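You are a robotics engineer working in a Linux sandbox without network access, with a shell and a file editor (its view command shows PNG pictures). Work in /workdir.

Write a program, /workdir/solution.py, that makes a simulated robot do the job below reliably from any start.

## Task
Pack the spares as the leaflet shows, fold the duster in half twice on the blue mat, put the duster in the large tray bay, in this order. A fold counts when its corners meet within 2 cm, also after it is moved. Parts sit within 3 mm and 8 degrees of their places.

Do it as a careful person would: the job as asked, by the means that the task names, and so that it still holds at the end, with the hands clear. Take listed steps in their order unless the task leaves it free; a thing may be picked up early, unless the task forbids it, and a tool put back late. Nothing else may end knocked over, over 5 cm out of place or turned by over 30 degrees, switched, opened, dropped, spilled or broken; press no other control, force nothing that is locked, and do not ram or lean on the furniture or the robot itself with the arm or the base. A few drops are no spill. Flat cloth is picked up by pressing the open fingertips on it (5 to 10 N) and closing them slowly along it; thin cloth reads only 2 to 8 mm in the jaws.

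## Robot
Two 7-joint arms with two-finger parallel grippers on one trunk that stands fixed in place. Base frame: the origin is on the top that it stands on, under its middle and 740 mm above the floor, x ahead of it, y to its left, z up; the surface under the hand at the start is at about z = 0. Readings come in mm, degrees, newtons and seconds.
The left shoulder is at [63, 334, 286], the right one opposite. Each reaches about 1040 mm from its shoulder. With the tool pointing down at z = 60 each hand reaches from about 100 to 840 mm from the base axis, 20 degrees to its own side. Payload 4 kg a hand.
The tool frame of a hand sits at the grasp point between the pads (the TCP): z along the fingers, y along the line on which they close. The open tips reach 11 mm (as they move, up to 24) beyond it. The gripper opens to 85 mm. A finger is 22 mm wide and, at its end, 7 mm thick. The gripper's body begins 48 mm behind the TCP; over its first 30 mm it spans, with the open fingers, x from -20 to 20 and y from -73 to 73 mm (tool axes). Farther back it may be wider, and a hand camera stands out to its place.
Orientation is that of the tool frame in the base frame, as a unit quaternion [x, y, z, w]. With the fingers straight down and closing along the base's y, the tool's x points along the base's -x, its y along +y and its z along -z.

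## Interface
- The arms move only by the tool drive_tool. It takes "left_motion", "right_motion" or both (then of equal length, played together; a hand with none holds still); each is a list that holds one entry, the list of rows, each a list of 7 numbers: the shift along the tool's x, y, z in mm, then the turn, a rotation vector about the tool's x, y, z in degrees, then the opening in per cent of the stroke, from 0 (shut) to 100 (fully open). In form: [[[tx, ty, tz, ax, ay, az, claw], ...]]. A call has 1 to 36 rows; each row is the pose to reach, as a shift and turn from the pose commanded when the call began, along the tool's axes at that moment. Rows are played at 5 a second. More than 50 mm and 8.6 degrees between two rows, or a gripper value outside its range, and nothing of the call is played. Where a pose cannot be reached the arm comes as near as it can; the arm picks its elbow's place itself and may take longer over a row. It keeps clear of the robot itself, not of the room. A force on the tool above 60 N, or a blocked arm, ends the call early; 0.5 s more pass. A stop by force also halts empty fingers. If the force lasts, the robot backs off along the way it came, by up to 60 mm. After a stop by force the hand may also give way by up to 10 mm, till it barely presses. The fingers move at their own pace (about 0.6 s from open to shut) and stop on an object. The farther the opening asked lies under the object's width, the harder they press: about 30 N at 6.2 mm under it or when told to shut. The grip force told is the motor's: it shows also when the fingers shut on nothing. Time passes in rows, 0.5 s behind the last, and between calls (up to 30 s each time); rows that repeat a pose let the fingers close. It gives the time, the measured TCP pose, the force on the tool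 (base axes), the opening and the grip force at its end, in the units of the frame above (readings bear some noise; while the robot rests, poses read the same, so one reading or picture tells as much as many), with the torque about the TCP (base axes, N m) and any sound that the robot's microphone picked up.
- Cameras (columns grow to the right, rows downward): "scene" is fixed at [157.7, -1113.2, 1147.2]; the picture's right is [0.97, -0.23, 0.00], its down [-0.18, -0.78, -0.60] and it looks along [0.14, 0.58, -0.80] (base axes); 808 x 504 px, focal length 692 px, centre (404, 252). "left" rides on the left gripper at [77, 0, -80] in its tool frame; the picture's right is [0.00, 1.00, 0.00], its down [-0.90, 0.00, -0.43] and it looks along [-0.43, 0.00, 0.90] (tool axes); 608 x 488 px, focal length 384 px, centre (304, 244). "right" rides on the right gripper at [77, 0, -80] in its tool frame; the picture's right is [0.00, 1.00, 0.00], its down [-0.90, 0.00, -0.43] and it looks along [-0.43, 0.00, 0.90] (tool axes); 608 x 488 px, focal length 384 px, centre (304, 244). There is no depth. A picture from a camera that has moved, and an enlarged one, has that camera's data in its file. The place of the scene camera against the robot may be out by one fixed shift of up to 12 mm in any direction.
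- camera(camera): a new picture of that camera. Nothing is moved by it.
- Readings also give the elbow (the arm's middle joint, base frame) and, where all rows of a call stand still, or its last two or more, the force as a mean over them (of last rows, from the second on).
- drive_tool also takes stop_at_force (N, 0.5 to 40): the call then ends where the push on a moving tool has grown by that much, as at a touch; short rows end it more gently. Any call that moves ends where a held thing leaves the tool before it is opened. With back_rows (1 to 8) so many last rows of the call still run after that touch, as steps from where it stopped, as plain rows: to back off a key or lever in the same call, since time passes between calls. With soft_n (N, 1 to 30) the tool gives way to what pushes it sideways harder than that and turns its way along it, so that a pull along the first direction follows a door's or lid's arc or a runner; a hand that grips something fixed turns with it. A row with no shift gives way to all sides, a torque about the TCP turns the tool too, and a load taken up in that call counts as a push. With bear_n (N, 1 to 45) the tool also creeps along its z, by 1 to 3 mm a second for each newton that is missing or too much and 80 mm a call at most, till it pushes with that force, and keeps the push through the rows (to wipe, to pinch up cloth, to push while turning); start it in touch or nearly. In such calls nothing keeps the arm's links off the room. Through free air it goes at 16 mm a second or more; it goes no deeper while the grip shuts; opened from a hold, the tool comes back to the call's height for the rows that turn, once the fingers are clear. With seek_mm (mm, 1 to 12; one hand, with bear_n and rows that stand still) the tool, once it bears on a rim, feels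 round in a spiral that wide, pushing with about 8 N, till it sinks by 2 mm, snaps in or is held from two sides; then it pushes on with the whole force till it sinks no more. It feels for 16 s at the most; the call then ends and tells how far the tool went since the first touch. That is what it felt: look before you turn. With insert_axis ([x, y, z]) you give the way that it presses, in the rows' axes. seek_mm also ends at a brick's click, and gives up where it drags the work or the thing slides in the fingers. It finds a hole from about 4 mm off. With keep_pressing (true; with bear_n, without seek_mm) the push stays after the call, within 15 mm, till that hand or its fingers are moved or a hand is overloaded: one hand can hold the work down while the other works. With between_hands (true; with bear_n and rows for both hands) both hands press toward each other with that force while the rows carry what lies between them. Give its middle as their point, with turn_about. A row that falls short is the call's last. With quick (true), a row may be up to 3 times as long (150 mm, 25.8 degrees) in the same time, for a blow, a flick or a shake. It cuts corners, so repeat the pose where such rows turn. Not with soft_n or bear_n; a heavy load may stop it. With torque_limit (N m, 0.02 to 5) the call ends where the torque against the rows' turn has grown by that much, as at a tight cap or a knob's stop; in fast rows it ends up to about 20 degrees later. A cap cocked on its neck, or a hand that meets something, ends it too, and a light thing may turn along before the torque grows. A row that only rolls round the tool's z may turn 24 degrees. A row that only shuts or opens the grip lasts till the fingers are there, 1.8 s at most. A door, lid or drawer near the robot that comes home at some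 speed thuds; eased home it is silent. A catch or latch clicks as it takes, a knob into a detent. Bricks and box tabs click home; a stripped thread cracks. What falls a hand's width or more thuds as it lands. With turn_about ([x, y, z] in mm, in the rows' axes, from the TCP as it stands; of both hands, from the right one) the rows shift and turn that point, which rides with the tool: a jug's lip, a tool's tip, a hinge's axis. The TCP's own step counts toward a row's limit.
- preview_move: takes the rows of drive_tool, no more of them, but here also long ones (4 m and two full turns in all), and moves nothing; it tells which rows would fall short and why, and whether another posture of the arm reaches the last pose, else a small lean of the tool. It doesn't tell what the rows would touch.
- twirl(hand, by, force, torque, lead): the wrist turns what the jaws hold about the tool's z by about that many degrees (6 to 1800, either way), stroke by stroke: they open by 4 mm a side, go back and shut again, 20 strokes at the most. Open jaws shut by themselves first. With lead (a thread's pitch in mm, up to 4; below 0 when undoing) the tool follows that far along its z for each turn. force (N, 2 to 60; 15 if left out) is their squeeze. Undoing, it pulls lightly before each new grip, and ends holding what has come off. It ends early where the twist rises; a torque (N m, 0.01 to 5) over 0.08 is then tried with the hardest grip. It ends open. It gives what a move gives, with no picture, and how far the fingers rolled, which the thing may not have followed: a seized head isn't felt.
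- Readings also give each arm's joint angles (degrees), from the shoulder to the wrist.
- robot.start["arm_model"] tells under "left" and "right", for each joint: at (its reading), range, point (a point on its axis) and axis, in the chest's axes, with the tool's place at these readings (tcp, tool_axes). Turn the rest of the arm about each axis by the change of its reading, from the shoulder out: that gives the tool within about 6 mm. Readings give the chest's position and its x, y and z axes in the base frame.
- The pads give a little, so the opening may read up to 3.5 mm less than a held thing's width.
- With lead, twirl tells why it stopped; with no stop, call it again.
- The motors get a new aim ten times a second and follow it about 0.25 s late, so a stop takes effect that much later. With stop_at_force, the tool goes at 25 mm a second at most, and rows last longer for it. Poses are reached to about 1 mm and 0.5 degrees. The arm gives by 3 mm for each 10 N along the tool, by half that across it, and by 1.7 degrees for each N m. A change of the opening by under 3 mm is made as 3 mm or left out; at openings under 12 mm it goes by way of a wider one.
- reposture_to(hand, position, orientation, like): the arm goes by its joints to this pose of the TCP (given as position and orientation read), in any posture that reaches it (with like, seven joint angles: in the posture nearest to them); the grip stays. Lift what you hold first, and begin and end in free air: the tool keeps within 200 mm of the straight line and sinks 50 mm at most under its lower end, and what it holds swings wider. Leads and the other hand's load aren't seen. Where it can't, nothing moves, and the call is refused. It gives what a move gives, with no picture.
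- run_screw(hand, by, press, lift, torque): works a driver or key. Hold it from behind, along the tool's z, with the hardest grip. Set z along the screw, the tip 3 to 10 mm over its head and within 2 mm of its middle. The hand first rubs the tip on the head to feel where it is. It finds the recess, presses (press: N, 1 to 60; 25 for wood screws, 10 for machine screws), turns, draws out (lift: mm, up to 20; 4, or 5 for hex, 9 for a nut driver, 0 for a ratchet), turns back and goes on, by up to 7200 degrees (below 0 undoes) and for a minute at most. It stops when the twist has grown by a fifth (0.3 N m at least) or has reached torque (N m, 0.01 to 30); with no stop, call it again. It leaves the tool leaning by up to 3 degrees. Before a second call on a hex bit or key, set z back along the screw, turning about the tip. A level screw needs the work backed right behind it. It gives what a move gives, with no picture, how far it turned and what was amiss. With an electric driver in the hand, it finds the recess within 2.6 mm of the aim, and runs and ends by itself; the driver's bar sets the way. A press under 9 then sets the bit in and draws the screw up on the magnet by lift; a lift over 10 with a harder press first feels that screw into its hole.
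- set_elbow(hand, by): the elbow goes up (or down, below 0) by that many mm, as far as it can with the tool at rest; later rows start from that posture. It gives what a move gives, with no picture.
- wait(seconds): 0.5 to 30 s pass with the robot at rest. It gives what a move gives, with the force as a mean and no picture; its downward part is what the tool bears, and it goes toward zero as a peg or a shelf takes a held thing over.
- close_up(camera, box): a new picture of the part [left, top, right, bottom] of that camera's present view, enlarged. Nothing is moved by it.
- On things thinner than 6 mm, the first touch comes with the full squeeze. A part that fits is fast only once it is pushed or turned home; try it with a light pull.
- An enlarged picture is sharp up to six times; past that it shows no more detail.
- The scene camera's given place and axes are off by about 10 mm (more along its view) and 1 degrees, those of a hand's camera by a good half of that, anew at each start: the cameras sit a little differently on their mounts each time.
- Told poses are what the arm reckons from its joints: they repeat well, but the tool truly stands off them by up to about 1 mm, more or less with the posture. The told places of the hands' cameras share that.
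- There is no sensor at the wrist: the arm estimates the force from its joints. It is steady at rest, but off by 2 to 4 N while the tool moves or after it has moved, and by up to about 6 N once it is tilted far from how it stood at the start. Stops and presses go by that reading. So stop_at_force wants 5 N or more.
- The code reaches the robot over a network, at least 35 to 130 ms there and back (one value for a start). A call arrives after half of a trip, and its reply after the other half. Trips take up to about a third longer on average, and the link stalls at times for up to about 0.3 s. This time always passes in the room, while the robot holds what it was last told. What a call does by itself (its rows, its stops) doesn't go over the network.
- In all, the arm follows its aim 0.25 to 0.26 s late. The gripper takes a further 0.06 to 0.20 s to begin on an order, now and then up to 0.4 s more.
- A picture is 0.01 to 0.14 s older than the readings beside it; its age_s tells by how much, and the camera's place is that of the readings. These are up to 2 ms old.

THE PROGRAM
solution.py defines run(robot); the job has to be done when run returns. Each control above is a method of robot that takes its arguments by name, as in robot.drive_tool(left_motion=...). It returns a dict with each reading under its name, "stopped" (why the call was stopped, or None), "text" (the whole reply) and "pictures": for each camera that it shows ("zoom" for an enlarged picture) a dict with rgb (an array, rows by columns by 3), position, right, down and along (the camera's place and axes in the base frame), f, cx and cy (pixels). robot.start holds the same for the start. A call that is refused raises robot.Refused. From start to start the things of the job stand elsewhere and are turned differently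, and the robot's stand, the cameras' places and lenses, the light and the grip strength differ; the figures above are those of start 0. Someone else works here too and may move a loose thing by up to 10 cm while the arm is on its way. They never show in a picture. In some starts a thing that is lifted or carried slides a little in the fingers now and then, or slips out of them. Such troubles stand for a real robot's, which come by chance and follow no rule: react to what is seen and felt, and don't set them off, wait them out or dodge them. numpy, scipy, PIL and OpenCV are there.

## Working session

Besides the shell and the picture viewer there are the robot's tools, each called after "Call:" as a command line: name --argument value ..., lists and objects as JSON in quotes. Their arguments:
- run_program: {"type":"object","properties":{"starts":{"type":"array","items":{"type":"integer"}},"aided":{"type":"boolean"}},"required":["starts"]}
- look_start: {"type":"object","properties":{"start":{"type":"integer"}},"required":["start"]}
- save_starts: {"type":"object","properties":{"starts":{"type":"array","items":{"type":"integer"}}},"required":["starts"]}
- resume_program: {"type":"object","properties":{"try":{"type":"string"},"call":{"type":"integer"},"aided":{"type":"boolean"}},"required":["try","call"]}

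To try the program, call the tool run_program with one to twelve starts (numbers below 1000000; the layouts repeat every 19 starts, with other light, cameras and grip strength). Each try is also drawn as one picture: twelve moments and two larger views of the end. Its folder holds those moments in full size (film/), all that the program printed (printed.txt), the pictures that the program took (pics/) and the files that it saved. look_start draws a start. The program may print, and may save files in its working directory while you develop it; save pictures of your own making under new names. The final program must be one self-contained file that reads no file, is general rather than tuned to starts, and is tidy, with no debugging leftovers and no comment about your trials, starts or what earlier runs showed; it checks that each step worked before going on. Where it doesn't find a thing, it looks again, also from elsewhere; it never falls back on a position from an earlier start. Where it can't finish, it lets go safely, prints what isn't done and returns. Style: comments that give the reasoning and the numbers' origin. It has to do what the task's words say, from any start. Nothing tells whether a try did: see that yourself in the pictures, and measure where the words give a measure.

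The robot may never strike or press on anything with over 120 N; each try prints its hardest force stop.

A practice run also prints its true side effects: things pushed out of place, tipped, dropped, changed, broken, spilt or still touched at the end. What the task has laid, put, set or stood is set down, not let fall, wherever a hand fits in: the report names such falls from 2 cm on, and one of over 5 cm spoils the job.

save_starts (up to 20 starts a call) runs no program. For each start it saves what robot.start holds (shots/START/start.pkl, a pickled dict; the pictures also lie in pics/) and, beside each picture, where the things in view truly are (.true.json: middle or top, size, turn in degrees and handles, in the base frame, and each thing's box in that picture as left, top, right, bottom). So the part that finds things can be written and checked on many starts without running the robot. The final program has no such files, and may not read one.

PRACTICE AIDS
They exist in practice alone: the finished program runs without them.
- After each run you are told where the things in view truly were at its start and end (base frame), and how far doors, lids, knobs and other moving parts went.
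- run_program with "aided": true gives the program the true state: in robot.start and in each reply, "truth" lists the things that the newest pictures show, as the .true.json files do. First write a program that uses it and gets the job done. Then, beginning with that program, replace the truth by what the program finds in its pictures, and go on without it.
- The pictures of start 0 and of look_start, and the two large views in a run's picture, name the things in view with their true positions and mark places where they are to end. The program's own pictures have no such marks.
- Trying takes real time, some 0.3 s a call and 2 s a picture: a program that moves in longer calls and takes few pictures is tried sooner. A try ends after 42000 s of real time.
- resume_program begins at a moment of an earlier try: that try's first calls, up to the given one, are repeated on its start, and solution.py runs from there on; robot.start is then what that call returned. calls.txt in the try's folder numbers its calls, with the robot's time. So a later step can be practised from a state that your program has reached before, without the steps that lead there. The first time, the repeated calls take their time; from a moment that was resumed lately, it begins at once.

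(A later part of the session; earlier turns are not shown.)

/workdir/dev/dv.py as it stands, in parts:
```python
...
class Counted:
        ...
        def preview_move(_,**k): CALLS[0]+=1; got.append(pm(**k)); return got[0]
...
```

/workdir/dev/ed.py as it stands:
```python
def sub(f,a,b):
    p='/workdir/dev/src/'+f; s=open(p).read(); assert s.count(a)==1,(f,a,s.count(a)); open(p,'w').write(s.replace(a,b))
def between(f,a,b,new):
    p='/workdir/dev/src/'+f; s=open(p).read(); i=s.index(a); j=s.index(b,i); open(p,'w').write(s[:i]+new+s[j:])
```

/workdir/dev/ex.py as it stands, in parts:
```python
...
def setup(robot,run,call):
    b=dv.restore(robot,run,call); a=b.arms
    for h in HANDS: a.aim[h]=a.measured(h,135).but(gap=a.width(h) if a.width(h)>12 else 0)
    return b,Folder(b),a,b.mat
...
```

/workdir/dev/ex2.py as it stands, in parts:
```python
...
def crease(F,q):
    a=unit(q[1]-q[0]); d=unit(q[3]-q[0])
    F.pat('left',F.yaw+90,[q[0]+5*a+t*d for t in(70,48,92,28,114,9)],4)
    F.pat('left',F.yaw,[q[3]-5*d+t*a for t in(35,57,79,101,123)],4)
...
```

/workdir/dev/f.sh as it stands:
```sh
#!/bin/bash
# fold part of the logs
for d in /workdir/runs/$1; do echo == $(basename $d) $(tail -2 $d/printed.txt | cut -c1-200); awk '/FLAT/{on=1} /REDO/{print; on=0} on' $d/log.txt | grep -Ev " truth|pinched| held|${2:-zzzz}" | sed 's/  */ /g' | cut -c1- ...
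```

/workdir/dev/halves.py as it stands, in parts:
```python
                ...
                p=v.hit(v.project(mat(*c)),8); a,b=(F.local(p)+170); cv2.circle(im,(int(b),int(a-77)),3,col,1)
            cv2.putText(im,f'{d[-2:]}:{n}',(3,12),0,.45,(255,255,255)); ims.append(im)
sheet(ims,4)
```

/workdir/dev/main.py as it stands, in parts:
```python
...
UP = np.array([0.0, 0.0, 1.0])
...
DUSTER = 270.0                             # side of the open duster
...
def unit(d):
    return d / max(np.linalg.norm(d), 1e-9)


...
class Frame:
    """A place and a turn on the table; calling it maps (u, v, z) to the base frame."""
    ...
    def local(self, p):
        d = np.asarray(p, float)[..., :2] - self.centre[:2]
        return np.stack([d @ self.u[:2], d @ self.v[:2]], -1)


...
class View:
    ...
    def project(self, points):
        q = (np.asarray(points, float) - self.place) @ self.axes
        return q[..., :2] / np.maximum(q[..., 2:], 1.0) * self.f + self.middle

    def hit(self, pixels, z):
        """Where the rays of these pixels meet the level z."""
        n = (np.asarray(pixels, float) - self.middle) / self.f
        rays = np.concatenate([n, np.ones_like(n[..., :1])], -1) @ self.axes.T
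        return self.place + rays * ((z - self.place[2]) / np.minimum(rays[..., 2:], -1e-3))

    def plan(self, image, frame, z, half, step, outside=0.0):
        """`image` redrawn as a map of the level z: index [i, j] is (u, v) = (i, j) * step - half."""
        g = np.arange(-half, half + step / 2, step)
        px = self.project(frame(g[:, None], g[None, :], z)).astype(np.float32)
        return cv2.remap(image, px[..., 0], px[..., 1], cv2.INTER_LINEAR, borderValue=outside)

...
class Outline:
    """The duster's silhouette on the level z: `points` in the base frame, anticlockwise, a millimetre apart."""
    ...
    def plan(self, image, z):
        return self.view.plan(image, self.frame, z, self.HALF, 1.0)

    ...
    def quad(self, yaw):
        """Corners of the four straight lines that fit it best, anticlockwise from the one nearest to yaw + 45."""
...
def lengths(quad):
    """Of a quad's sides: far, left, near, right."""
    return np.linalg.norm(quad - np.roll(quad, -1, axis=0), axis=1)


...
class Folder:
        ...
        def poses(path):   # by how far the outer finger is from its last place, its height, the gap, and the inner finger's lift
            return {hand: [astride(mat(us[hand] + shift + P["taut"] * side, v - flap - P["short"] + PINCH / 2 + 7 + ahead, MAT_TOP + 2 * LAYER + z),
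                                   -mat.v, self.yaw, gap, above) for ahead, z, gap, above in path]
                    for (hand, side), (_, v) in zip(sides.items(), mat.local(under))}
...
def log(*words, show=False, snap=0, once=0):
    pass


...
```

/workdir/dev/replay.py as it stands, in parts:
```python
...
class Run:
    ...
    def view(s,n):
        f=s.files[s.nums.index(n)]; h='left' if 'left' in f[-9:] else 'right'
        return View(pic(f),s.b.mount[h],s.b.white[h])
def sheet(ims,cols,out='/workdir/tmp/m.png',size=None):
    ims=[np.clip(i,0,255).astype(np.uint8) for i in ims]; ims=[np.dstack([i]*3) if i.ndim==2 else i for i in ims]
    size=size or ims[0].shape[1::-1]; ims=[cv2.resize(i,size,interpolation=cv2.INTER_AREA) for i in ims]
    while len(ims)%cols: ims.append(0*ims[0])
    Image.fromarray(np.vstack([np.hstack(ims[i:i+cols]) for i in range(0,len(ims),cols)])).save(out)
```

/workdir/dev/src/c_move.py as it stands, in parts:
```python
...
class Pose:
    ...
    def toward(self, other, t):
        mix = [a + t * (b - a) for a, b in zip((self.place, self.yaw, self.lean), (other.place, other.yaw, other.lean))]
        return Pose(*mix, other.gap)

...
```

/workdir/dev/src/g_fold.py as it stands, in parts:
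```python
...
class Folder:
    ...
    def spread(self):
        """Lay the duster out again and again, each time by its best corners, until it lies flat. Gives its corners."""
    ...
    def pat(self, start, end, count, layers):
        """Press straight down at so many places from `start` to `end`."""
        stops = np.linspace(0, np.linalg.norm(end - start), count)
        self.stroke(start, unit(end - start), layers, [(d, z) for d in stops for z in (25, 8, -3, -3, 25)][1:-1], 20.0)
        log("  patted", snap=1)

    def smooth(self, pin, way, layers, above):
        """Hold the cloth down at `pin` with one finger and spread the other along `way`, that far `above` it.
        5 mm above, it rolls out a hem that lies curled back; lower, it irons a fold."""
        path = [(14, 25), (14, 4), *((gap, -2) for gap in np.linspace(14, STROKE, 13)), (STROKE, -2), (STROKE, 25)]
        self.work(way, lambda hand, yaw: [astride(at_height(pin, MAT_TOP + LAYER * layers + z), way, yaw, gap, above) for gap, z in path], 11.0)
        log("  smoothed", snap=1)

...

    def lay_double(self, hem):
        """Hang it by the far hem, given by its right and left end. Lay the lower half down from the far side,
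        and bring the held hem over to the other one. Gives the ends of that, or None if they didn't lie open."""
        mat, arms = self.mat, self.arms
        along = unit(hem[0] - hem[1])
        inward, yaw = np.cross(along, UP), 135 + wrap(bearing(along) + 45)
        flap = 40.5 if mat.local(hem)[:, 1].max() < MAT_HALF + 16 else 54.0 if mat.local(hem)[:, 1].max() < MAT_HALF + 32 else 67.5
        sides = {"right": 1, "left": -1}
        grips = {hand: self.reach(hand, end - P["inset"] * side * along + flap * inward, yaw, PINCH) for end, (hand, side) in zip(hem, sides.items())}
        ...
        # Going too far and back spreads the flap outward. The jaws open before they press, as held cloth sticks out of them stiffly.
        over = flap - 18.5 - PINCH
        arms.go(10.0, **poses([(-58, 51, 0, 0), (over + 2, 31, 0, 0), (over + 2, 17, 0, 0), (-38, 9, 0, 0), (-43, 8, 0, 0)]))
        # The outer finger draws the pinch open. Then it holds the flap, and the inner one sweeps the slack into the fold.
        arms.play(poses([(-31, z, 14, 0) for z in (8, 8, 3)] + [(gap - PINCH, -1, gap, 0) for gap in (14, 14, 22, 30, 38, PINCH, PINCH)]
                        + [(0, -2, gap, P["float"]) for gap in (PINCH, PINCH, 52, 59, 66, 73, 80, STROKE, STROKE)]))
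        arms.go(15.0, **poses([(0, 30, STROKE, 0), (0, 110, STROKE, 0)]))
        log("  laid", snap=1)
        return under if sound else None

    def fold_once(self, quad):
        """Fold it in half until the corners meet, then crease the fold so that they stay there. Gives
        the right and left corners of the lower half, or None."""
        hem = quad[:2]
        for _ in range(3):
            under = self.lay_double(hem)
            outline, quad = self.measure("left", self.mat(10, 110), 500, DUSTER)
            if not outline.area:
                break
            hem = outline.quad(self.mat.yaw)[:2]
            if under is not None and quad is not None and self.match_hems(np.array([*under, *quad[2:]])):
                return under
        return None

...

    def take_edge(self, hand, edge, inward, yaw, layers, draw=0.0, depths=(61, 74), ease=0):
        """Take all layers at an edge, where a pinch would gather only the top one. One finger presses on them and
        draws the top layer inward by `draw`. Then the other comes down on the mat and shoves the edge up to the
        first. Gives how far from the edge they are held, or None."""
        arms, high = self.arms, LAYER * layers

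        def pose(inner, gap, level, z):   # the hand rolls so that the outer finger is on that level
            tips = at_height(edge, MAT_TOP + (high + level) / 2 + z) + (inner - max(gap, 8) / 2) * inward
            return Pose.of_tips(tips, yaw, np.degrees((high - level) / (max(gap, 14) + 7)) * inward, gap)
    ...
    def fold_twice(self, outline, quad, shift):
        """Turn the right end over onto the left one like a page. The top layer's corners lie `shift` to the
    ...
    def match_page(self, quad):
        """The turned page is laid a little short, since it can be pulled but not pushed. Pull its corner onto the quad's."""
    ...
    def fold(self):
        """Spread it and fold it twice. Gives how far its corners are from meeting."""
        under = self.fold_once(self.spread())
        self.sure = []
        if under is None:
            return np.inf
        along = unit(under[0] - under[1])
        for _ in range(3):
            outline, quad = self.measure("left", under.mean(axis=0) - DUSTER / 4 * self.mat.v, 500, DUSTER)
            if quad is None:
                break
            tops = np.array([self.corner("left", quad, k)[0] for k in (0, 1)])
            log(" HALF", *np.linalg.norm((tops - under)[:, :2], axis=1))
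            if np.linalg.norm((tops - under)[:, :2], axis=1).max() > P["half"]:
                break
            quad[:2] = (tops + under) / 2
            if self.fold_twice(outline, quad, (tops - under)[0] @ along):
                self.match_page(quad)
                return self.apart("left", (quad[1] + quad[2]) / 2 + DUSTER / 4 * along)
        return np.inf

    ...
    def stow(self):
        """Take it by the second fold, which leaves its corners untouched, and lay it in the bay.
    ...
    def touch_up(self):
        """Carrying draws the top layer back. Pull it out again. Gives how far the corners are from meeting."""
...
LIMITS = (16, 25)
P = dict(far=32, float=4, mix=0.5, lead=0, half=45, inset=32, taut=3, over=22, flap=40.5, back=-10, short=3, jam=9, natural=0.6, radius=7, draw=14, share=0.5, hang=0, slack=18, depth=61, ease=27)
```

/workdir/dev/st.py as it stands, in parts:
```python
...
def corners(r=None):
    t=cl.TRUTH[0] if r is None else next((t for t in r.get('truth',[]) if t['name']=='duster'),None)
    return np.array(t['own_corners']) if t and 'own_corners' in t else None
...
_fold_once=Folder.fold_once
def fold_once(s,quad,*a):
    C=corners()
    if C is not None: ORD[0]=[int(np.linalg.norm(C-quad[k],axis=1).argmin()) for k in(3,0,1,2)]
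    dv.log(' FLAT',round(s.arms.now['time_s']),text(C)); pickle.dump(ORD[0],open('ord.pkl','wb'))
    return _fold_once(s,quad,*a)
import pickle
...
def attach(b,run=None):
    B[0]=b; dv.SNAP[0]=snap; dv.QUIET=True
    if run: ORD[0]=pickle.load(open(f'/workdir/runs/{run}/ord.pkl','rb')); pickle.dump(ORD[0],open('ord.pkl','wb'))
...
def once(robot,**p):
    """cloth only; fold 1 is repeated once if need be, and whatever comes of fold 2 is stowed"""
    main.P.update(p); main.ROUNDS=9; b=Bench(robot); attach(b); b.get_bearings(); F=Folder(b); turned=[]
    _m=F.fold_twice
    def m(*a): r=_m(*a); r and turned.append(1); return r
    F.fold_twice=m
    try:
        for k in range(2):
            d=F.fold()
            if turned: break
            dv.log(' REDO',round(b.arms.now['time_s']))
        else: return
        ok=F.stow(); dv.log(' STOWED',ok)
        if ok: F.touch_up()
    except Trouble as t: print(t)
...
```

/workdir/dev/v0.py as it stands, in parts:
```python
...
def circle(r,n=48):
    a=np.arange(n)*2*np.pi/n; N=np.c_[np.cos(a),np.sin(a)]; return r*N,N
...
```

View /workdir/tmp/m.png

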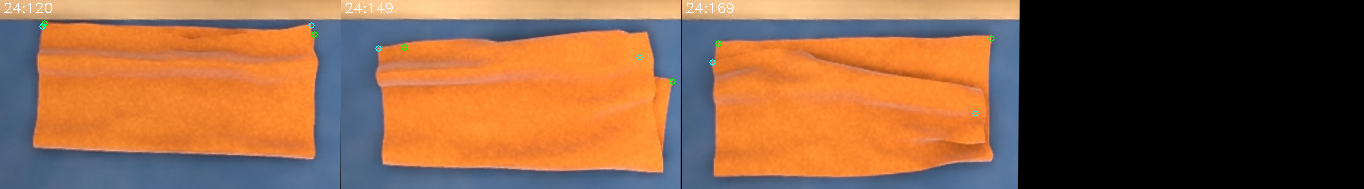

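```bash
cd /workdir && python3 - <<'E'
import sys; sys.path.insert(0,'dev')
from ed import *
between('g_fold.py','    def fold_once','    def take_edge','''    def crease(self, hem, flap):
        """Pat down the ridge that the pinch has left `flap` from this hem, and iron the fold so that the halves stay put."""
        along = unit(hem[0] - hem[1])
        inward = np.cross(along, UP)
        self.pat(hem[0] + flap * inward - 14 * along, hem[1] + flap * inward + 14 * along, 7, 2)
        for t in (0.93, 0.12, 0.68, 0.4):
            self.smooth(t * hem[0] + (1 - t) * hem[1] + (DUSTER / 2 - 78) * inward, inward, 2, P["iron"])

''')
sub('g_fold.py','def lay_double(self, hem):','def fold_once(self, hem):')
sub('g_fold.py','''        return under if sound else None
''','''        if sound or P["anyway"]:
            self.crease(under, flap + P["short"] - 3)
            return under
''')
sub('g_fold.py','under = self.fold_once(self.spread())','under = self.fold_once(self.spread()[:2])')
between('g_fold.py','            if np.linalg.norm((tops - under)[:, :2], axis=1).max() > P["half"]:','                self.match_page(quad)','''            if np.linalg.norm((tops - under)[:, :2], axis=1).max() > P["half"]:
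                break
            quad[:2] = (quad[:2] + under) / 2
            if self.fold_twice(outline, quad, 0):
''')
sub('g_fold.py','P = dict(far=32,','P = dict(anyway=0, iron=2.0,')
sub('g_fold.py','short=3,','short=7,')
s=open('dev/st.py').read()
s=s.replace('''def fold_once(s,quad,*a):
    C=corners()
''','''def fold_once(s,hem,*a):
    C=corners(); quad=np.array([*hem,*(hem[::-1]+270*np.cross(unit(hem[0]-hem[1]),UP))])
''').replace('return _fold_once(s,quad,*a)','return _fold_once(s,hem,*a)').replace('for k in range(2):','for k in range(p.get("tries",1)):')
open('dev/st.py','w').write(s)
E
bash dev/build.sh; sed -n '/def fold(self)/,/putting away/p' dev/src/g_fold.py; cat > solution.py <<'E'
import sys; sys.path.insert(0,'/workdir/dev')
from st import *
def run(robot):
    b,F,a,mat=setup(robot,'175_start24',98); attach(b); main.P.update(half=99)
    F.fold(); F.stow() and F.touch_up()
E
```

```text
    def fold(self):
        """Spread it and fold it twice. Gives how far its corners are from meeting."""
        under = self.fold_once(self.spread()[:2])
        self.sure = []
        if under is None:
            return np.inf
        along = unit(under[0] - under[1])
        for _ in range(3):
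            outline, quad = self.measure("left", under.mean(axis=0) - DUSTER / 4 * self.mat.v, 500, DUSTER)
            if quad is None:
                break
            tops = np.array([self.corner("left", quad, k)[0] for k in (0, 1)])
            log(" HALF", *np.linalg.norm((tops - under)[:, :2], axis=1))
            if np.linalg.norm((tops - under)[:, :2], axis=1).max() > P["half"]:
                break
            quad[:2] = (quad[:2] + under) / 2
            if self.fold_twice(outline, quad, 0):
                self.match_page(quad)
                return self.apart("left", (quad[1] + quad[2]) / 2 + DUSTER / 4 * along)
        return np.inf

    # ---- putting away
```

Call:
resume_program --try "175_start24" --call 98 --aided true

```text
start 24: the program ran to its end; ended at 358 s after 69 calls; force stops 0; side effects: none; picture: runs/188_start24/film.png
truly, at the start (base frame, mm): spares tray middle [389.0, -438.0, 12.0], turned -45.0 degrees; red wire nozzle middle [598.0, -587.0, 23.0], turned -48.0 degrees; yellow wire nozzle middle [369.0, -655.0, 23.0], turned -57.0 degrees; green wire nozzle middle [518.0, -644.0, 23.0], turned -29.0 degrees; spare sensor middle [605.0, -453.0, 23.0], turned -54.0 degrees; oil dropper middle [685.0, -488.0, 37.0], turned -17.0 degrees; grease pot middle [466.0, -682.0, 16.0], turned -34.0 degrees; test wire spool middle [532.0, -559.0, 17.0], turned -41.0 degrees; fuse pack middle [566.0, -499.0, 16.0], turned -11.0 degrees; duster middle [184.0, -192.0, 23.0], its own corners [[86.0, -217.0, 16.0], [173.0, -241.0, 5.0], [193.0, -240.0, 18.0], [220.0, -118.0, 4.0]], 24% lying open; blue mat top [159.0, -202.0, 3.0], turned -45.0 degrees; large tray bay top [344.0, -483.0, 4.0], turned -45.0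 degrees; leaflet middle [588.0, -138.0, 133.0], turned -33.0 degrees
truly, at the end (base frame, mm): spares tray middle [389.0, -438.0, 12.0], turned -45.0 degrees; red wire nozzle middle [598.0, -587.0, 23.0], turned -48.0 degrees; yellow wire nozzle middle [369.0, -655.0, 23.0], turned -57.0 degrees; green wire nozzle middle [518.0, -644.0, 23.0], turned -29.0 degrees; spare sensor middle [605.0, -453.0, 23.0], turned -54.0 degrees; oil dropper middle [685.0, -488.0, 37.0], turned -17.0 degrees; grease pot middle [466.0, -682.0, 16.0], turned -34.0 degrees; test wire spool middle [532.0, -559.0, 17.0], turned -41.0 degrees; fuse pack middle [566.0, -499.0, 16.0], turned -11.0 degrees; duster middle [250.0, -131.0, 6.0], its own corners [[394.0, -186.0, 8.0], [386.0, -190.0, 13.0], [197.0, 9.0, 18.0], [206.0, 12.0, 4.0]], 51% lying open; blue mat top [159.0, -202.0, 3.0], turned -45.0 degrees; large tray bay top [344.0, -483.0, 4.0], turned -45.0 degrees; leaflet middle [595.0, -132.0, 133.0], turned -35.0 degrees
```

```bash
cd /workdir; bash dev/f.sh '188_*' 'zzz' 200
```

```text
== 188_start24
[100] FLAT 230 160,-83,4 162,192,5 -111,177,20 -106,-82,20 |384
[113] lower [153.9 178.4] [-121.8 182.2] [0.9 4.3] 40.5 True 156,174,12 140,99,81 -122,96,60 -116,182,4 |293
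[117] laid 156,174,10 150,161,14 -122,169,18 -116,182,4 |278
[124] patted 156,174,10 152,162,13 -121,170,20 -116,182,4 |277
[129] smoothed 157,175,9 152,165,13 -121,170,20 -116,182,4 |278
[134] smoothed 157,175,9 152,165,13 -121,174,18 -116,182,4 |277
[139] smoothed 157,175,8 152,167,13 -121,174,18 -116,182,4 |277
[144] smoothed 157,175,8 154,167,13 -121,174,18 -116,182,4 |277
[146] measure [275.8 136.7 274.4 134.9] [0.1 6.1 2.1 3.5] 4.44 True 157,175,8 154,167,13 -121,174,18 -116,182,4 |277
[148] corner 0 [152.4 176. ] [150.3 168. ] [154.4 175.9] 157,175,8 154,167,13 -121,174,18 -116,182,4 |277
[150] corner 1 [-123.3 183.9] [-119.6 174.2] [-116.8 183.3] 157,175,8 154,167,13 -121,174,18 -116,182,4 |277
[150] HALF 11.02 8.21
[151] ?? cannot fall short: row 2, 3, 4 (row 2: joint 7 at its end (1 is at the shoulder); short by 32.0 mm and 67.0 degrees; another posture of the arm reaches the last pose)
[151] no take
[153] measure [275.6 136. 274.4 135.3] [0.6 5.6 1.8 3.2] 3.77 True 157,175,8 154,167,13 -121,174,18 -116,182,4 |277
[155] corner 0 [152.6 175.7] [149.4 168.3] [154.6 175.7] 157,175,8 154,167,13 -121,174,18 -116,182,4 |277
[157] corner 1 [-122.9 183. ] [-119.6 173.7] [-116.4 183.4] 157,175,8 154,167,13 -121,174,18 -116,182,4 |277
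[157] HALF 11.09 8.77
[158] ?? cannot fall short: row 2, 3, 4 (row 2: joint 7 at its end (1 is at the shoulder); short by 31.0 mm and 68.0 degrees; another posture of the arm reaches the last pose)
[158] no take
[160] measure [276.1 136.2 273. 134.6] [0.5 6.2 1. 3.6] 3.8 True 157,175,8 154,167,13 -121,174,18 -116,182,4 |277
[162] corner 0 [153.1 175.7] [149.8 168.2] [154.6 175.6] 157,175,8 154,167,13 -121,174,18 -116,182,4 |277
[164] corner 1 [-122.9 183.8] [-118.9 175.2] [-115.4 183.7] 157,175,8 154,167,13 -121,174,18 -116,182,4 |277
[164] HALF 10.98 7.51
[165] ?? cannot fall short: row 2, 3, 4 (row 2: joint 7 at its end (1 is at the shoulder); short by 31.0 mm and 67.0 degrees; another posture of the arm reaches the last pose)
[165] no take
[167] measure [191.4 135.3 191.8 137.6] [2. 5. 1.1 1.6] 2.54 False 157,175,8 154,167,13 -121,174,18 -116,182,4 |277
```

```bash
cd /workdir && python3 - <<'E'
import sys; sys.path.insert(0,'dev')
from ed import *
between('c_move.py','        # A row turns the shorter way round','    def play','''        # The way there is split in two, so that a turn by over 180 degrees can be told from one the other way round.
        motions = self.motions({hand: [self.aim[hand].toward(poses[0], 0.5), *poses] for hand, poses in rows.items()})
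        for (steps,) in motions.values():
            for before, row in zip(steps, steps[1:]):
                turn = np.array(row[3:6])
                row[3:6] = min(turn, turn - 360 * unit(turn), key=lambda t: np.linalg.norm(t - before[3:6])).tolist()
        return "fall short" not in self.robot.preview_move(**motions)["text"]

''')
E
bash dev/build.sh
```

```text
(no output)
```

Call:
resume_program --try "175_start24" --call 98 --aided true

```text
start 24: the program ran to its end; ended at 404 s after 94 calls; force stops 0; side effects: none; picture: runs/189_start24/film.png
truly, at the start (base frame, mm): spares tray middle [389.0, -438.0, 12.0], turned -45.0 degrees; red wire nozzle middle [598.0, -587.0, 23.0], turned -48.0 degrees; yellow wire nozzle middle [369.0, -655.0, 23.0], turned -57.0 degrees; green wire nozzle middle [518.0, -644.0, 23.0], turned -29.0 degrees; spare sensor middle [605.0, -453.0, 23.0], turned -54.0 degrees; oil dropper middle [685.0, -488.0, 37.0], turned -17.0 degrees; grease pot middle [466.0, -682.0, 16.0], turned -34.0 degrees; test wire spool middle [532.0, -559.0, 17.0], turned -41.0 degrees; fuse pack middle [566.0, -499.0, 16.0], turned -11.0 degrees; duster middle [184.0, -192.0, 23.0], its own corners [[86.0, -217.0, 16.0], [173.0, -241.0, 5.0], [193.0, -240.0, 18.0], [220.0, -118.0, 4.0]], 24% lying open; blue mat top [159.0, -202.0, 3.0], turned -45.0 degrees; large tray bay top [344.0, -483.0, 4.0], turned -45.0 degrees; leaflet middle [588.0, -138.0, 133.0], turned -33.0 degrees
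truly, at the end (base frame, mm): spares tray middle [389.0, -438.0, 12.0], turned -45.0 degrees; red wire nozzle middle [598.0, -587.0, 23.0], turned -48.0 degrees; yellow wire nozzle middle [369.0, -655.0, 23.0], turned -57.0 degrees; green wire nozzle middle [518.0, -644.0, 23.0], turned -29.0 degrees; spare sensor middle [605.0, -453.0, 23.0], turned -54.0 degrees; oil dropper middle [685.0, -488.0, 37.0], turned -17.0 degrees; grease pot middle [466.0, -682.0, 16.0], turned -34.0 degrees; test wire spool middle [532.0, -559.0, 17.0], turned -41.0 degrees; fuse pack middle [566.0, -499.0, 16.0], turned -11.0 degrees; duster middle [224.0, -71.0, 12.0], its own corners [[336.0, -61.0, 1.0], [221.0, 38.0, 4.0], [179.0, 35.0, 11.0], [202.0, 11.0, 4.0]], 36% lying open; blue mat top [159.0, -202.0, 3.0], turned -45.0 degrees; large tray bay top [344.0, -483.0, 4.0], turned -45.0 degrees; leaflet middle [595.0, -132.0, 133.0], turned -35.0 degrees
```

```bash
cd /workdir; bash dev/f.sh '189_*' 'zzz' 200
```

```text
== 189_start24
[100] FLAT 230 160,-83,4 162,192,5 -111,177,20 -106,-82,20 |384
[113] lower [152.7 178.3] [-123.7 179.7] [0.9 4.6] 40.5 True 154,175,10 144,80,50 -116,93,83 -118,179,4 |292
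[117] laid 154,175,10 148,161,12 -123,161,14 -118,179,4 |278
[124] patted 154,175,10 149,162,12 -123,161,16 -118,179,4 |278
[129] smoothed 154,176,8 150,165,12 -123,161,16 -118,179,4 |278
[134] smoothed 154,176,9 144,167,13 -128,143,18 -118,179,4 |284
[139] smoothed 154,176,10 145,152,12 -123,143,18 -118,179,4 |279
[144] smoothed 154,175,10 147,152,12 -121,143,18 -118,179,4 |277
[146] measure [273. 149.8 273. 142.6] [0.7 5.3 1.3 7.1] 8.12 True 154,175,10 147,152,12 -121,143,18 -118,179,4 |277
[148] corner 0 [150.5 176.8] [143.9 153.8] [151.5 176.3] 154,175,10 147,152,12 -121,143,18 -118,179,4 |277
[150] corner 1 [-122.5 180.2] [-120. 142.7] [-118. 179.7] 154,175,10 147,152,12 -121,143,18 -118,179,4 |277
[150] HALF 25.99 37.22
[155] !! left F [ 3.9 -5. 10.5]
[157] taken 61 14 7.9 127,148,8 101,142,34 -121,143,18 -118,179,4 |248
[164] turned 35 22,190,11 -97,138,16 -124,145,15 -118,179,4 |153
[169] smoothed 22,190,13 -99,136,13 -124,143,16 -118,179,4 |153
[174] smoothed 22,190,14 -99,136,13 -123,144,16 -118,179,4 |152
[176] corner 1 [-123.1 180. ] [-93.6 139.7] [-117.6 180. ] 22,190,14 -99,136,13 -123,144,16 -118,179,4 |152
[181] drawn [-29.5 40.3] 31,217,1 -127,174,13 -147,169,13 -118,179,4 |185
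[183] corner 1 [-123.1 180. ] [-109.8 148.8] [-148.6 169.5] 31,217,1 -127,174,13 -147,169,13 -118,179,4 |185
[188] drawn [-13.3 31.2] 27,222,1 -124,211,4 -152,179,11 -118,179,4 |184
[190] measure [220.7 174.8 148.8 118.5] [ 0.7 36.9 3.8 12.1] 28.22 False 27,222,1 -124,211,4 -152,179,11 -118,179,4 |184
[192] measure [229.6 174.2 146.3 124.4] [ 1.4 35.7 3.4 10.3] 26.56 False 27,222,1 -124,211,4 -152,179,11 -118,179,4 |184
```

```bash
cd /workdir && cat > dev/q.py <<'E'
"""per run: stack corners (relative to their mean) at each logged stage from 'turned' on"""
import sys,glob,re,os,numpy as np
from scipy.spatial.distance import pdist
pat=sys.argv[2] if len(sys.argv)>2 else 'APART'
for g in sys.argv[1].split(','):
  for d in sorted(glob.glob('/workdir/runs/'+g)):
    last=None
    for l in open(d+'/log.txt'):
        C=np.array([[float(x) for x in m] for m in re.findall(r'(-?\d+),(-?\d+),(-?\d+)',l)])
        if len(C)==4 and re.search(pat,l) and 'truth' not in l and pdist(C).max()<120 and (last is None or abs(C-last).max()>3):
            last=C; R=C-np.r_[C[3,:2],0]
            print(os.path.basename(d).replace('_start','/'),l.split()[1][:7].ljust(7),'bay' if C[0,0]>150 else 'mat',' '.join('%3d,%3d,%2d '%tuple(c) for c in R),'xy %2d 3d %2d noL1 %2d'%(pdist(C[:,:2]).max(),pdist(C).max(),pdist(C[1:,:2]).max()))
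E
python3 dev/q.py '158_*,175_*,176_*,177_*,185_*' 'measure|APART'
```

```text
158/0 measure mat   2, 24,13  -16, 21,15   -7, 26, 4    0,  0, 6  xy 26 3d 27 noL1 26
158/0 measure bay  24, 10,13    3,  3,20    4,  7, 9    0,  0,10  xy 26 3d 26 noL1  8
158/11 measure mat   8,  2,10  -14,  0,16  -15, -2, 5    0,  0, 5  xy 23 3d 23 noL1 15
158/11 measure bay  25,  8,17   -4,  3,19   -6,  2,11    0,  0, 9  xy 31 3d 32 noL1  6
158/13 measure mat  17,-15,20   17, -6, 7    2,-14, 6    0,  0,12  xy 22 3d 24 noL1 18
158/13 measure bay  34,-14,22   22, -7, 8   -2,-15, 7    0,  0,11  xy 36 3d 39 noL1 25
158/2 measure mat   9,  5,13    3,  0, 9  -11,  0, 6    0,  0, 4  xy 20 3d 21 noL1 14
158/2 measure bay  28,  7,20   18,  6,11   -2,  0,14    0,  0, 5  xy 30 3d 32 noL1 20
158/6 measure mat   4,  3,10   -8,  2, 4   11,  5, 6    0,  0, 4  xy 19 3d 19 noL1 19
158/6 measure bay  14,  0,14   -2, -1,11   15,  5, 8    0,  0, 8  xy 18 3d 18 noL1 18
158/7 measure mat  12, -1,14    1, -1,11    0,  4,10    0,  0, 8  xy 13 3d 13 noL1  5
158/7 measure bay  34,  2,17   14, -5,12    7,  9,11    0,  0,10  xy 34 3d 34 noL1 15
158/8 measure mat  12,  1,12    1, -1,11    6,  9,14    0,  0,10  xy 12 3d 12 noL1 11
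158/8 measure mat  17,  6,11   -1, -1,12    3,  9,13    0,  0,10  xy 19 3d 19 noL1 10
158/8 measure bay  55, 18, 9   24,  8,13   25, 18,15    0,  0,12  xy 57 3d 57 noL1 30
175/22 measure mat -56, 36,10  -57, 36, 8  -77, 32,10    0,  0,15  xy 83 3d 83 noL1 83
175/24 measure mat  -4,  5,11  -12,  2,11   -9,  1, 9    0,  0, 4  xy 12 3d 14 noL1 12
175/24 measure bay  21, 30, 5   -9,  3,13   -6, -1,10    0,  0, 5  xy 41 3d 41 noL1  9
175/25 measure mat   9, 24,14   14, 23,13   -1, 22, 9    0,  0, 4  xy 26 3d 28 noL1 26
175/25 measure bay  28, 83,10   14, 84, 5    2, 48, 5    0,  0, 5  xy 87 3d 87 noL1 85
176/24 measure mat -13,-29,16  -15,-29, 4    1, -5, 5    0,  0, 4  xy 32 3d 33 noL1 32
176/24 measure bay -18,-29,11  -37,-20, 6  -24,  0, 5    0,  0, 5  xy 42 3d 42 noL1 42
177/29 measure mat   0,  7,15   -1, 16,10   -5, 26,16    0,  0,10  xy 26 3d 27 noL1 26
177/29 measure bay  21, -2,16   19, 12,11   10, 20,18    0,  0,14  xy 24 3d 24 noL1 22
177/30 measure mat   8,-26, 7    3,-25, 4    7,-16, 4    0,  0, 5  xy 27 3d 27 noL1 25
177/30 measure bay  13,-19,10   11,-21, 8   12, -9, 6    0,  0,10  xy 23 3d 23 noL1 23
177/31 measure mat -19, 12,10   -6, -3,16   -2, -4,12    0,  0, 6  xy 23 3d 23 noL1  6
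177/31 measure bay  14, 17, 8    1,  6,24   -4,  0,16    0,  0,12  xy 24 3d 26 noL1  7
177/34 measure mat -10, 13,20  -11,-17, 4    3,-35, 4    0,  0, 4  xy 49 3d 52 noL1 35
177/34 measure bay  -1, -2,19  -13,-24,16   -2,-35, 5    0,  0, 6  xy 35 3d 35 noL1 35
177/34 APART   bay   0,-15,14  -18,-27,16   -3,-35, 5    0,  0, 5  xy 35 3d 35 noL1 35
177/35 measure mat   5,  9,18    5, -2,19    2, -9, 5    0,  0, 4  xy 18 3d 22 noL1  9
177/35 measure bay  18, 26,23   -4, 24,27    9,  9, 5    0,  0, 5  xy 31 3d 36 noL1 24
177/38 measure mat  12,-10,10  -18,-12, 4   -6,-32, 4    0,  0, 4  xy 32 3d 32 noL1 32
177/38 measure bay  30, -5,12  -16,-13, 5   -7,-30, 5    0,  0, 5  xy 46 3d 47 noL1 30
177/38 APART   bay  37, -5,11  -12,-12, 5   -6,-31, 5    0,  0, 5  xy 50 3d 50 noL1 31
185/24 measure mat   0, -4,17   -5, -3, 9   -6, -8, 9    0,  0, 4  xy 10 3d 13 noL1 10
185/24 measure bay  15,  3,14   -1, -1,11   -2, -4,11    0,  0, 5  xy 18 3d 18 noL1  4
```

```bash
cd /workdir && cat > dev/quarters.py <<'E'
"""plan views of the quarter fold with true corners (L1 red, L2 yellow, L3 cyan, L4 green)"""
import sys; sys.path.insert(0,'/workdir/dev')
from replay import *
ims=[]
for d in [d for g in sys.argv[1].split(',') for d in sorted(glob.glob('/workdir/runs/'+g))]:
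    R=Run(os.path.basename(d)); mat=R.b.mat; last=None
    for l in open(R.dir+'/log.txt'):
        if ' measure ' in l:
            n=int(l[1:l.index(']')]); C=np.array([[float(x) for x in m] for m in re.findall(r'(-?\d+),(-?\d+),(-?\d+)',l)])
            if len(C)<4 or np.ptp(C[:,0])>200 or last is not None and abs(C-last).max()<6 or n not in R.nums: continue
            last=C; v=R.view(n); o=Outline(v,8)
            F=Frame(o.middle,mat.yaw-90); im=np.ascontiguousarray(v.plan(v.rgb,F,8,100,.85).astype(np.uint8))
            for c,col in zip(C,((255,0,0),(255,255,0),(0,255,255),(0,255,0))):
                p=v.hit(v.project(mat(*c)),8); a,b=(F.local(p)+100)/.85; cv2.circle(im,(int(b),int(a)),3,col,1)
            cv2.putText(im,f'{d[-2:]}:{n}',(150,12),0,.45,(255,255,255)); ims.append(im)
sheet(ims,6)
E
python3 dev/quarters.py '177_*,185_*'; python3 dev/q.py '177_*,185_*' 'measure|arched|taken|gate|landed|opened|patted' | cut -c1-100
```

```text
177/29 measure mat   0,  7,15   -1, 16,10   -5, 26,16    0,  0,10  xy 26 3d 27 noL1 26
177/29 arched  mat   5,  8,14    4, 18,11   -5, 26,17    0,  0,10  xy 26 3d 27 noL1 26
177/29 taken   mat  12,  2,15   10, 14,11    1, 23,17    0,  0, 9  xy 23 3d 24 noL1 23
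177/29 gate    mat  19, -5,15   20,  7, 8    9, 18,14    0,  0,12  xy 25 3d 25 noL1 21
177/29 landed  bay  22, -2,16   19, 11,12   10, 20,19    0,  0,14  xy 25 3d 25 noL1 22
177/29 opened  bay  23, -3,16   19, 10,12   10, 18,19    0,  0,14  xy 24 3d 24 noL1 21
177/30 measure mat   8,-26, 7    3,-25, 4    7,-16, 4    0,  0, 5  xy 27 3d 27 noL1 25
177/30 taken   mat  13,-21, 8    9,-22, 7    9,-15, 4    0,  0, 6  xy 24 3d 24 noL1 23
177/30 gate    bay -10,-21,63   -9,-21,58    1,-10,53    0,  0,37  xy 23 3d 34 noL1 22
177/30 landed  bay  14,-19,10   12,-21, 8   12,-10, 6    0,  0,11  xy 24 3d 24 noL1 24
177/30 opened  bay  14,-19,10   12,-20, 8   12, -9, 6    0,  0,11  xy 23 3d 23 noL1 23
177/31 measure mat -19, 12,10   -6, -3,16   -2, -4,12    0,  0, 6  xy 23 3d 23 noL1  6
177/31 arched  mat -17, 16, 9   -5,  2,17   -2, -3,15    0,  0, 8  xy 24 3d 24 noL1  5
177/31 gate    bay -20, 22,52  -26, 14,36  -14,  6,34    0,  0,28  xy 29 3d 38 noL1 29
177/31 landed  bay  14, 20,10    2,  6,24   -3,  1,16    0,  0,11  xy 25 3d 26 noL1  7
177/31 opened  bay  15, 17, 7    0,  6,23   -5,  0,16    0,  0,11  xy 26 3d 27 noL1  7
177/34 measure mat -10, 13,20  -11,-17, 4    3,-35, 4    0,  0, 4  xy 49 3d 52 noL1 35
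177/34 arched  mat  -6, 13,21  -10,-17, 4    3,-34, 4    0,  0, 4  xy 47 3d 50 noL1 34
177/34 taken   mat   5,  8,22   -7,-20,12    3,-35, 4    0,  0, 4  xy 43 3d 46 noL1 35
177/34 gate    bay -14, -4,62   -9,-25,45    8,-34,55    0,  0,53  xy 37 3d 37 noL1 34
177/34 landed  bay   2, -2,18  -11,-23,17   -1,-34, 5    0,  0, 6  xy 34 3d 34 noL1 34
177/34 opened  bay   2, -2,19  -11,-24,16   -2,-35, 5    0,  0, 6  xy 35 3d 36 noL1 35
177/35 measure mat   5,  9,18    5, -2,19    2, -9, 5    0,  0, 4  xy 18 3d 22 noL1  9
177/35 arched  mat   5, 17,15    3,  0,16    2, -8, 5    0,  0, 4  xy 25 3d 27 noL1  8
177/35 taken   mat   8, 23,15    6, -5,17    5,-11, 4    0,  0, 4  xy 34 3d 35 noL1 12
177/35 gate    bay -35, 16,66  -32, 20,37    1, 11, 9    0,  0, 5  xy 38 3d 72 noL1 37
177/35 landed  bay  21, 23,18   -6, 26,18    9,  7, 5    0,  0, 5  xy 31 3d 33 noL1 26
177/35 opened  bay  18, 25,19   -7, 25,23    8,  8, 5    0,  0, 5  xy 30 3d 33 noL1 25
177/35 patted  bay  18, 26,23   -4, 24,27    9,  9, 5    0,  0, 5  xy 31 3d 36 noL1 24
177/38 measure mat  12,-10,10  -18,-12, 4   -6,-32, 4    0,  0, 4  xy 32 3d 32 noL1 32
177/38 arched  mat  22, -9,12  -19,-13, 4   -5,-32, 4    0,  0, 4  xy 41 3d 41 noL1 32
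177/38 taken   mat  27, -8,13  -19,-13, 4   -4,-31, 4    0,  0, 4  xy 46 3d 47 noL1 31
177/38 gate    bay -23,-12,108    7,-17,46    7,-35,70    0,  0,70  xy 37 3d 69 noL1 35
177/38 landed  bay  26, -4,19  -33,-11, 6   -5,-31, 5    0,  0, 5  xy 59 3d 60 noL1 34
177/38 opened  bay  28, -4,15  -16,-12, 5   -6,-30, 5    0,  0, 5  xy 44 3d 45 noL1 30
185/24 measure mat   0, -4,17   -5, -3, 9   -6, -8, 9    0,  0, 4  xy 10 3d 13 noL1 10
185/24 arched  mat   5, -3,14   -5, -3, 8   -6, -8, 9    0,  0, 4  xy 12 3d 13 noL1 10
185/24 taken   mat  10, -3,13   -5, -3, 8   -6, -7, 9    0,  0, 4  xy 16 3d 16 noL1  9
185/24 gate    mat  12, -1,17   -3,  3, 8   -7, -1, 8    0,  0, 4  xy 19 3d 21 noL1  7
185/24 landed  bay  18,  3,13    0,  0,11   -2, -4,12    0,  0, 5  xy 21 3d 21 noL1  4
```

View /workdir/tmp/m.png

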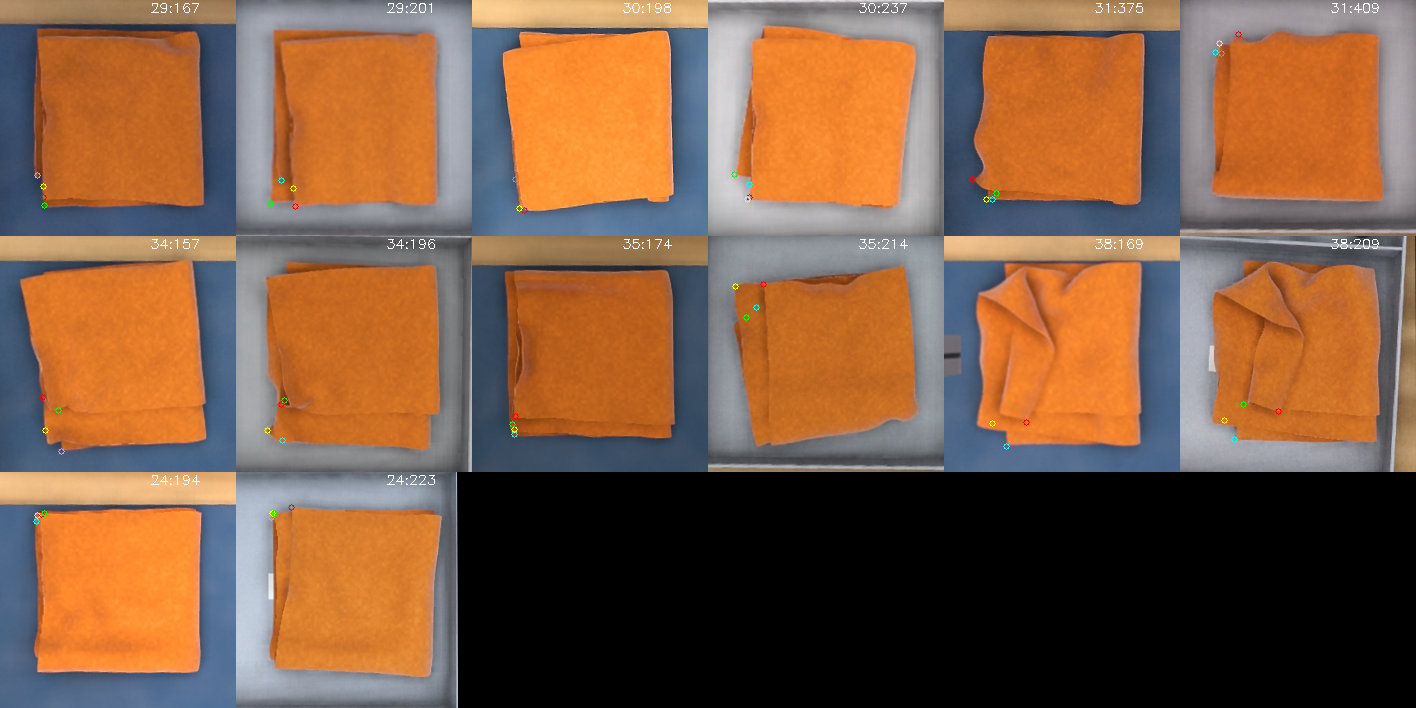

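```bash
cd /workdir && cat > tmp/v4.py <<'E'
import sys; sys.path.insert(0,'dev')
from replay import *
ims=[]
for d in [d for g in ('158_*','175_*','177_*') for d in sorted(glob.glob('runs/'+g))]:
    R=None; st=0
    J={int(l.split()[0]):l.split() for l in open(d+'/joints.txt')}
    for l in open(d+'/log.txt'):
        if l[0]!='[': continue
        C=np.array([[float(x) for x in m] for m in re.findall(r'(-?\d+),(-?\d+),(-?\d+)',l)]); n=int(l[1:l.index(']')])
        if 'FLAT' in l: flat=(n,C); st=1
        elif st==1 and 'pinched' in l: pn=n; st=2
        elif st==2 and ' measure ' in l and len(C)==4:
            st=0; R=R or Run(os.path.basename(d)); mat=R.b.mat
            o=Outline(R.view(flat[0]),5); q=mat.local(o.quad(mat.yaw)); h=Outline(R.view(n),5); hq=h.quad(mat.yaw); L=lengths(hq)
            pos=lambda k:[mat.local(np.array(J[k][i:i+3],float)) for i in (1,13)]
            a,b=pos(pn-1),pos(pn)
            sgn=-1 if '177' in d else 1
            print(d[5:].replace('_start','/'),'sides L %.0f R %.0f'%(q[1,1]-q[2,1],q[0,1]-q[3,1]),'drift L %+.0f R %+.0f'%(b[0][1]-a[0][1],b[1][1]-a[1][1]),'| half L %.0f R %.0f'%(L[1],L[3]),'far-near L %+.0f R %+.0f'%(C[2,1]-C[3,1],C[1,1]-C[0,1]))
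            F=Frame(h.middle,mat.yaw-90); v=h.view; im=np.ascontiguousarray(v.plan(v.rgb,F,8,156,1.3)[55:185].astype(np.uint8))
            for c,col in zip(C,((0,255,0),(0,255,255),(0,255,255),(0,255,0))):
                p=v.hit(v.project(mat(*c)),8); y,x=(F.local(p)+156)/1.3; cv2.circle(im,(int(x),int(y-55)),2,col,1)
            cv2.putText(im,d[5:].replace('_start','/'),(90,70),0,.45,(255,255,255)); ims.append(im)
sheet(ims,6)
E
python3 tmp/v4.py
```

```text
Traceback (most recent call last):
  File "/workdir/tmp/v4.py", line 14, in <module>
    o=Outline(R.view(flat[0]),5); q=mat.local(o.quad(mat.yaw)); h=Outline(R.view(n),5); hq=h.quad(mat.yaw); L=lengths(hq)
              ~~~~~~^^^^^^^^^
  File "/workdir/dev/replay.py", line 21, in view
    f=s.files[s.nums.index(n)]; h='left' if 'left' in f[-9:] else 'right'
              ~~~~~~~~~~~~^^^
ValueError: 128 is not in list
```

View /workdir/tmp/m.png

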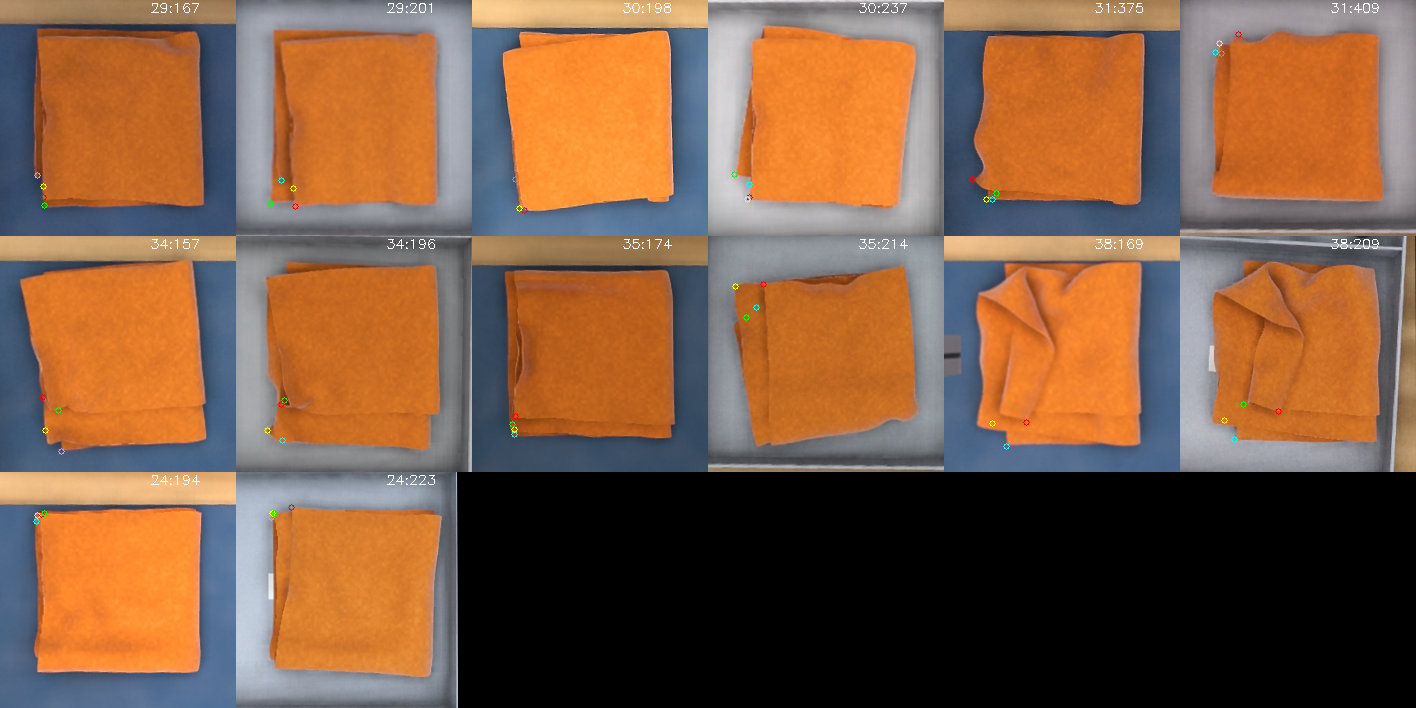

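```bash
cd /workdir && sed -i 's/f=s.files\[s.nums.index(n)\];/f=[f for k,f in zip(s.nums,s.files) if k<=n and f[-8:] in ("left.png","ight.png")][-1];/' dev/replay.py && python3 tmp/v4.py
```

```text
Traceback (most recent call last):
  File "/workdir/tmp/v4.py", line 14, in <module>
    o=Outline(R.view(flat[0]),5); q=mat.local(o.quad(mat.yaw)); h=Outline(R.view(n),5); hq=h.quad(mat.yaw); L=lengths(hq)
              ~~~~~~^^^^^^^^^
  File "/workdir/dev/replay.py", line 21, in view
    f=[f for k,f in zip(s.nums,s.files) if k<=n and f[-8:] in ("left.png","ight.png")][-1]; h='left' if 'left' in f[-9:] else 'right'
      ~~~~~~~~~~~~~~~~~~~~~~~~~~~~~~~~~~~~~~~~~~~~~~~~~~~~~~~~~~~~~~~~~~~~~~~~~~~~~~~~^^^^
IndexError: list index out of range
```

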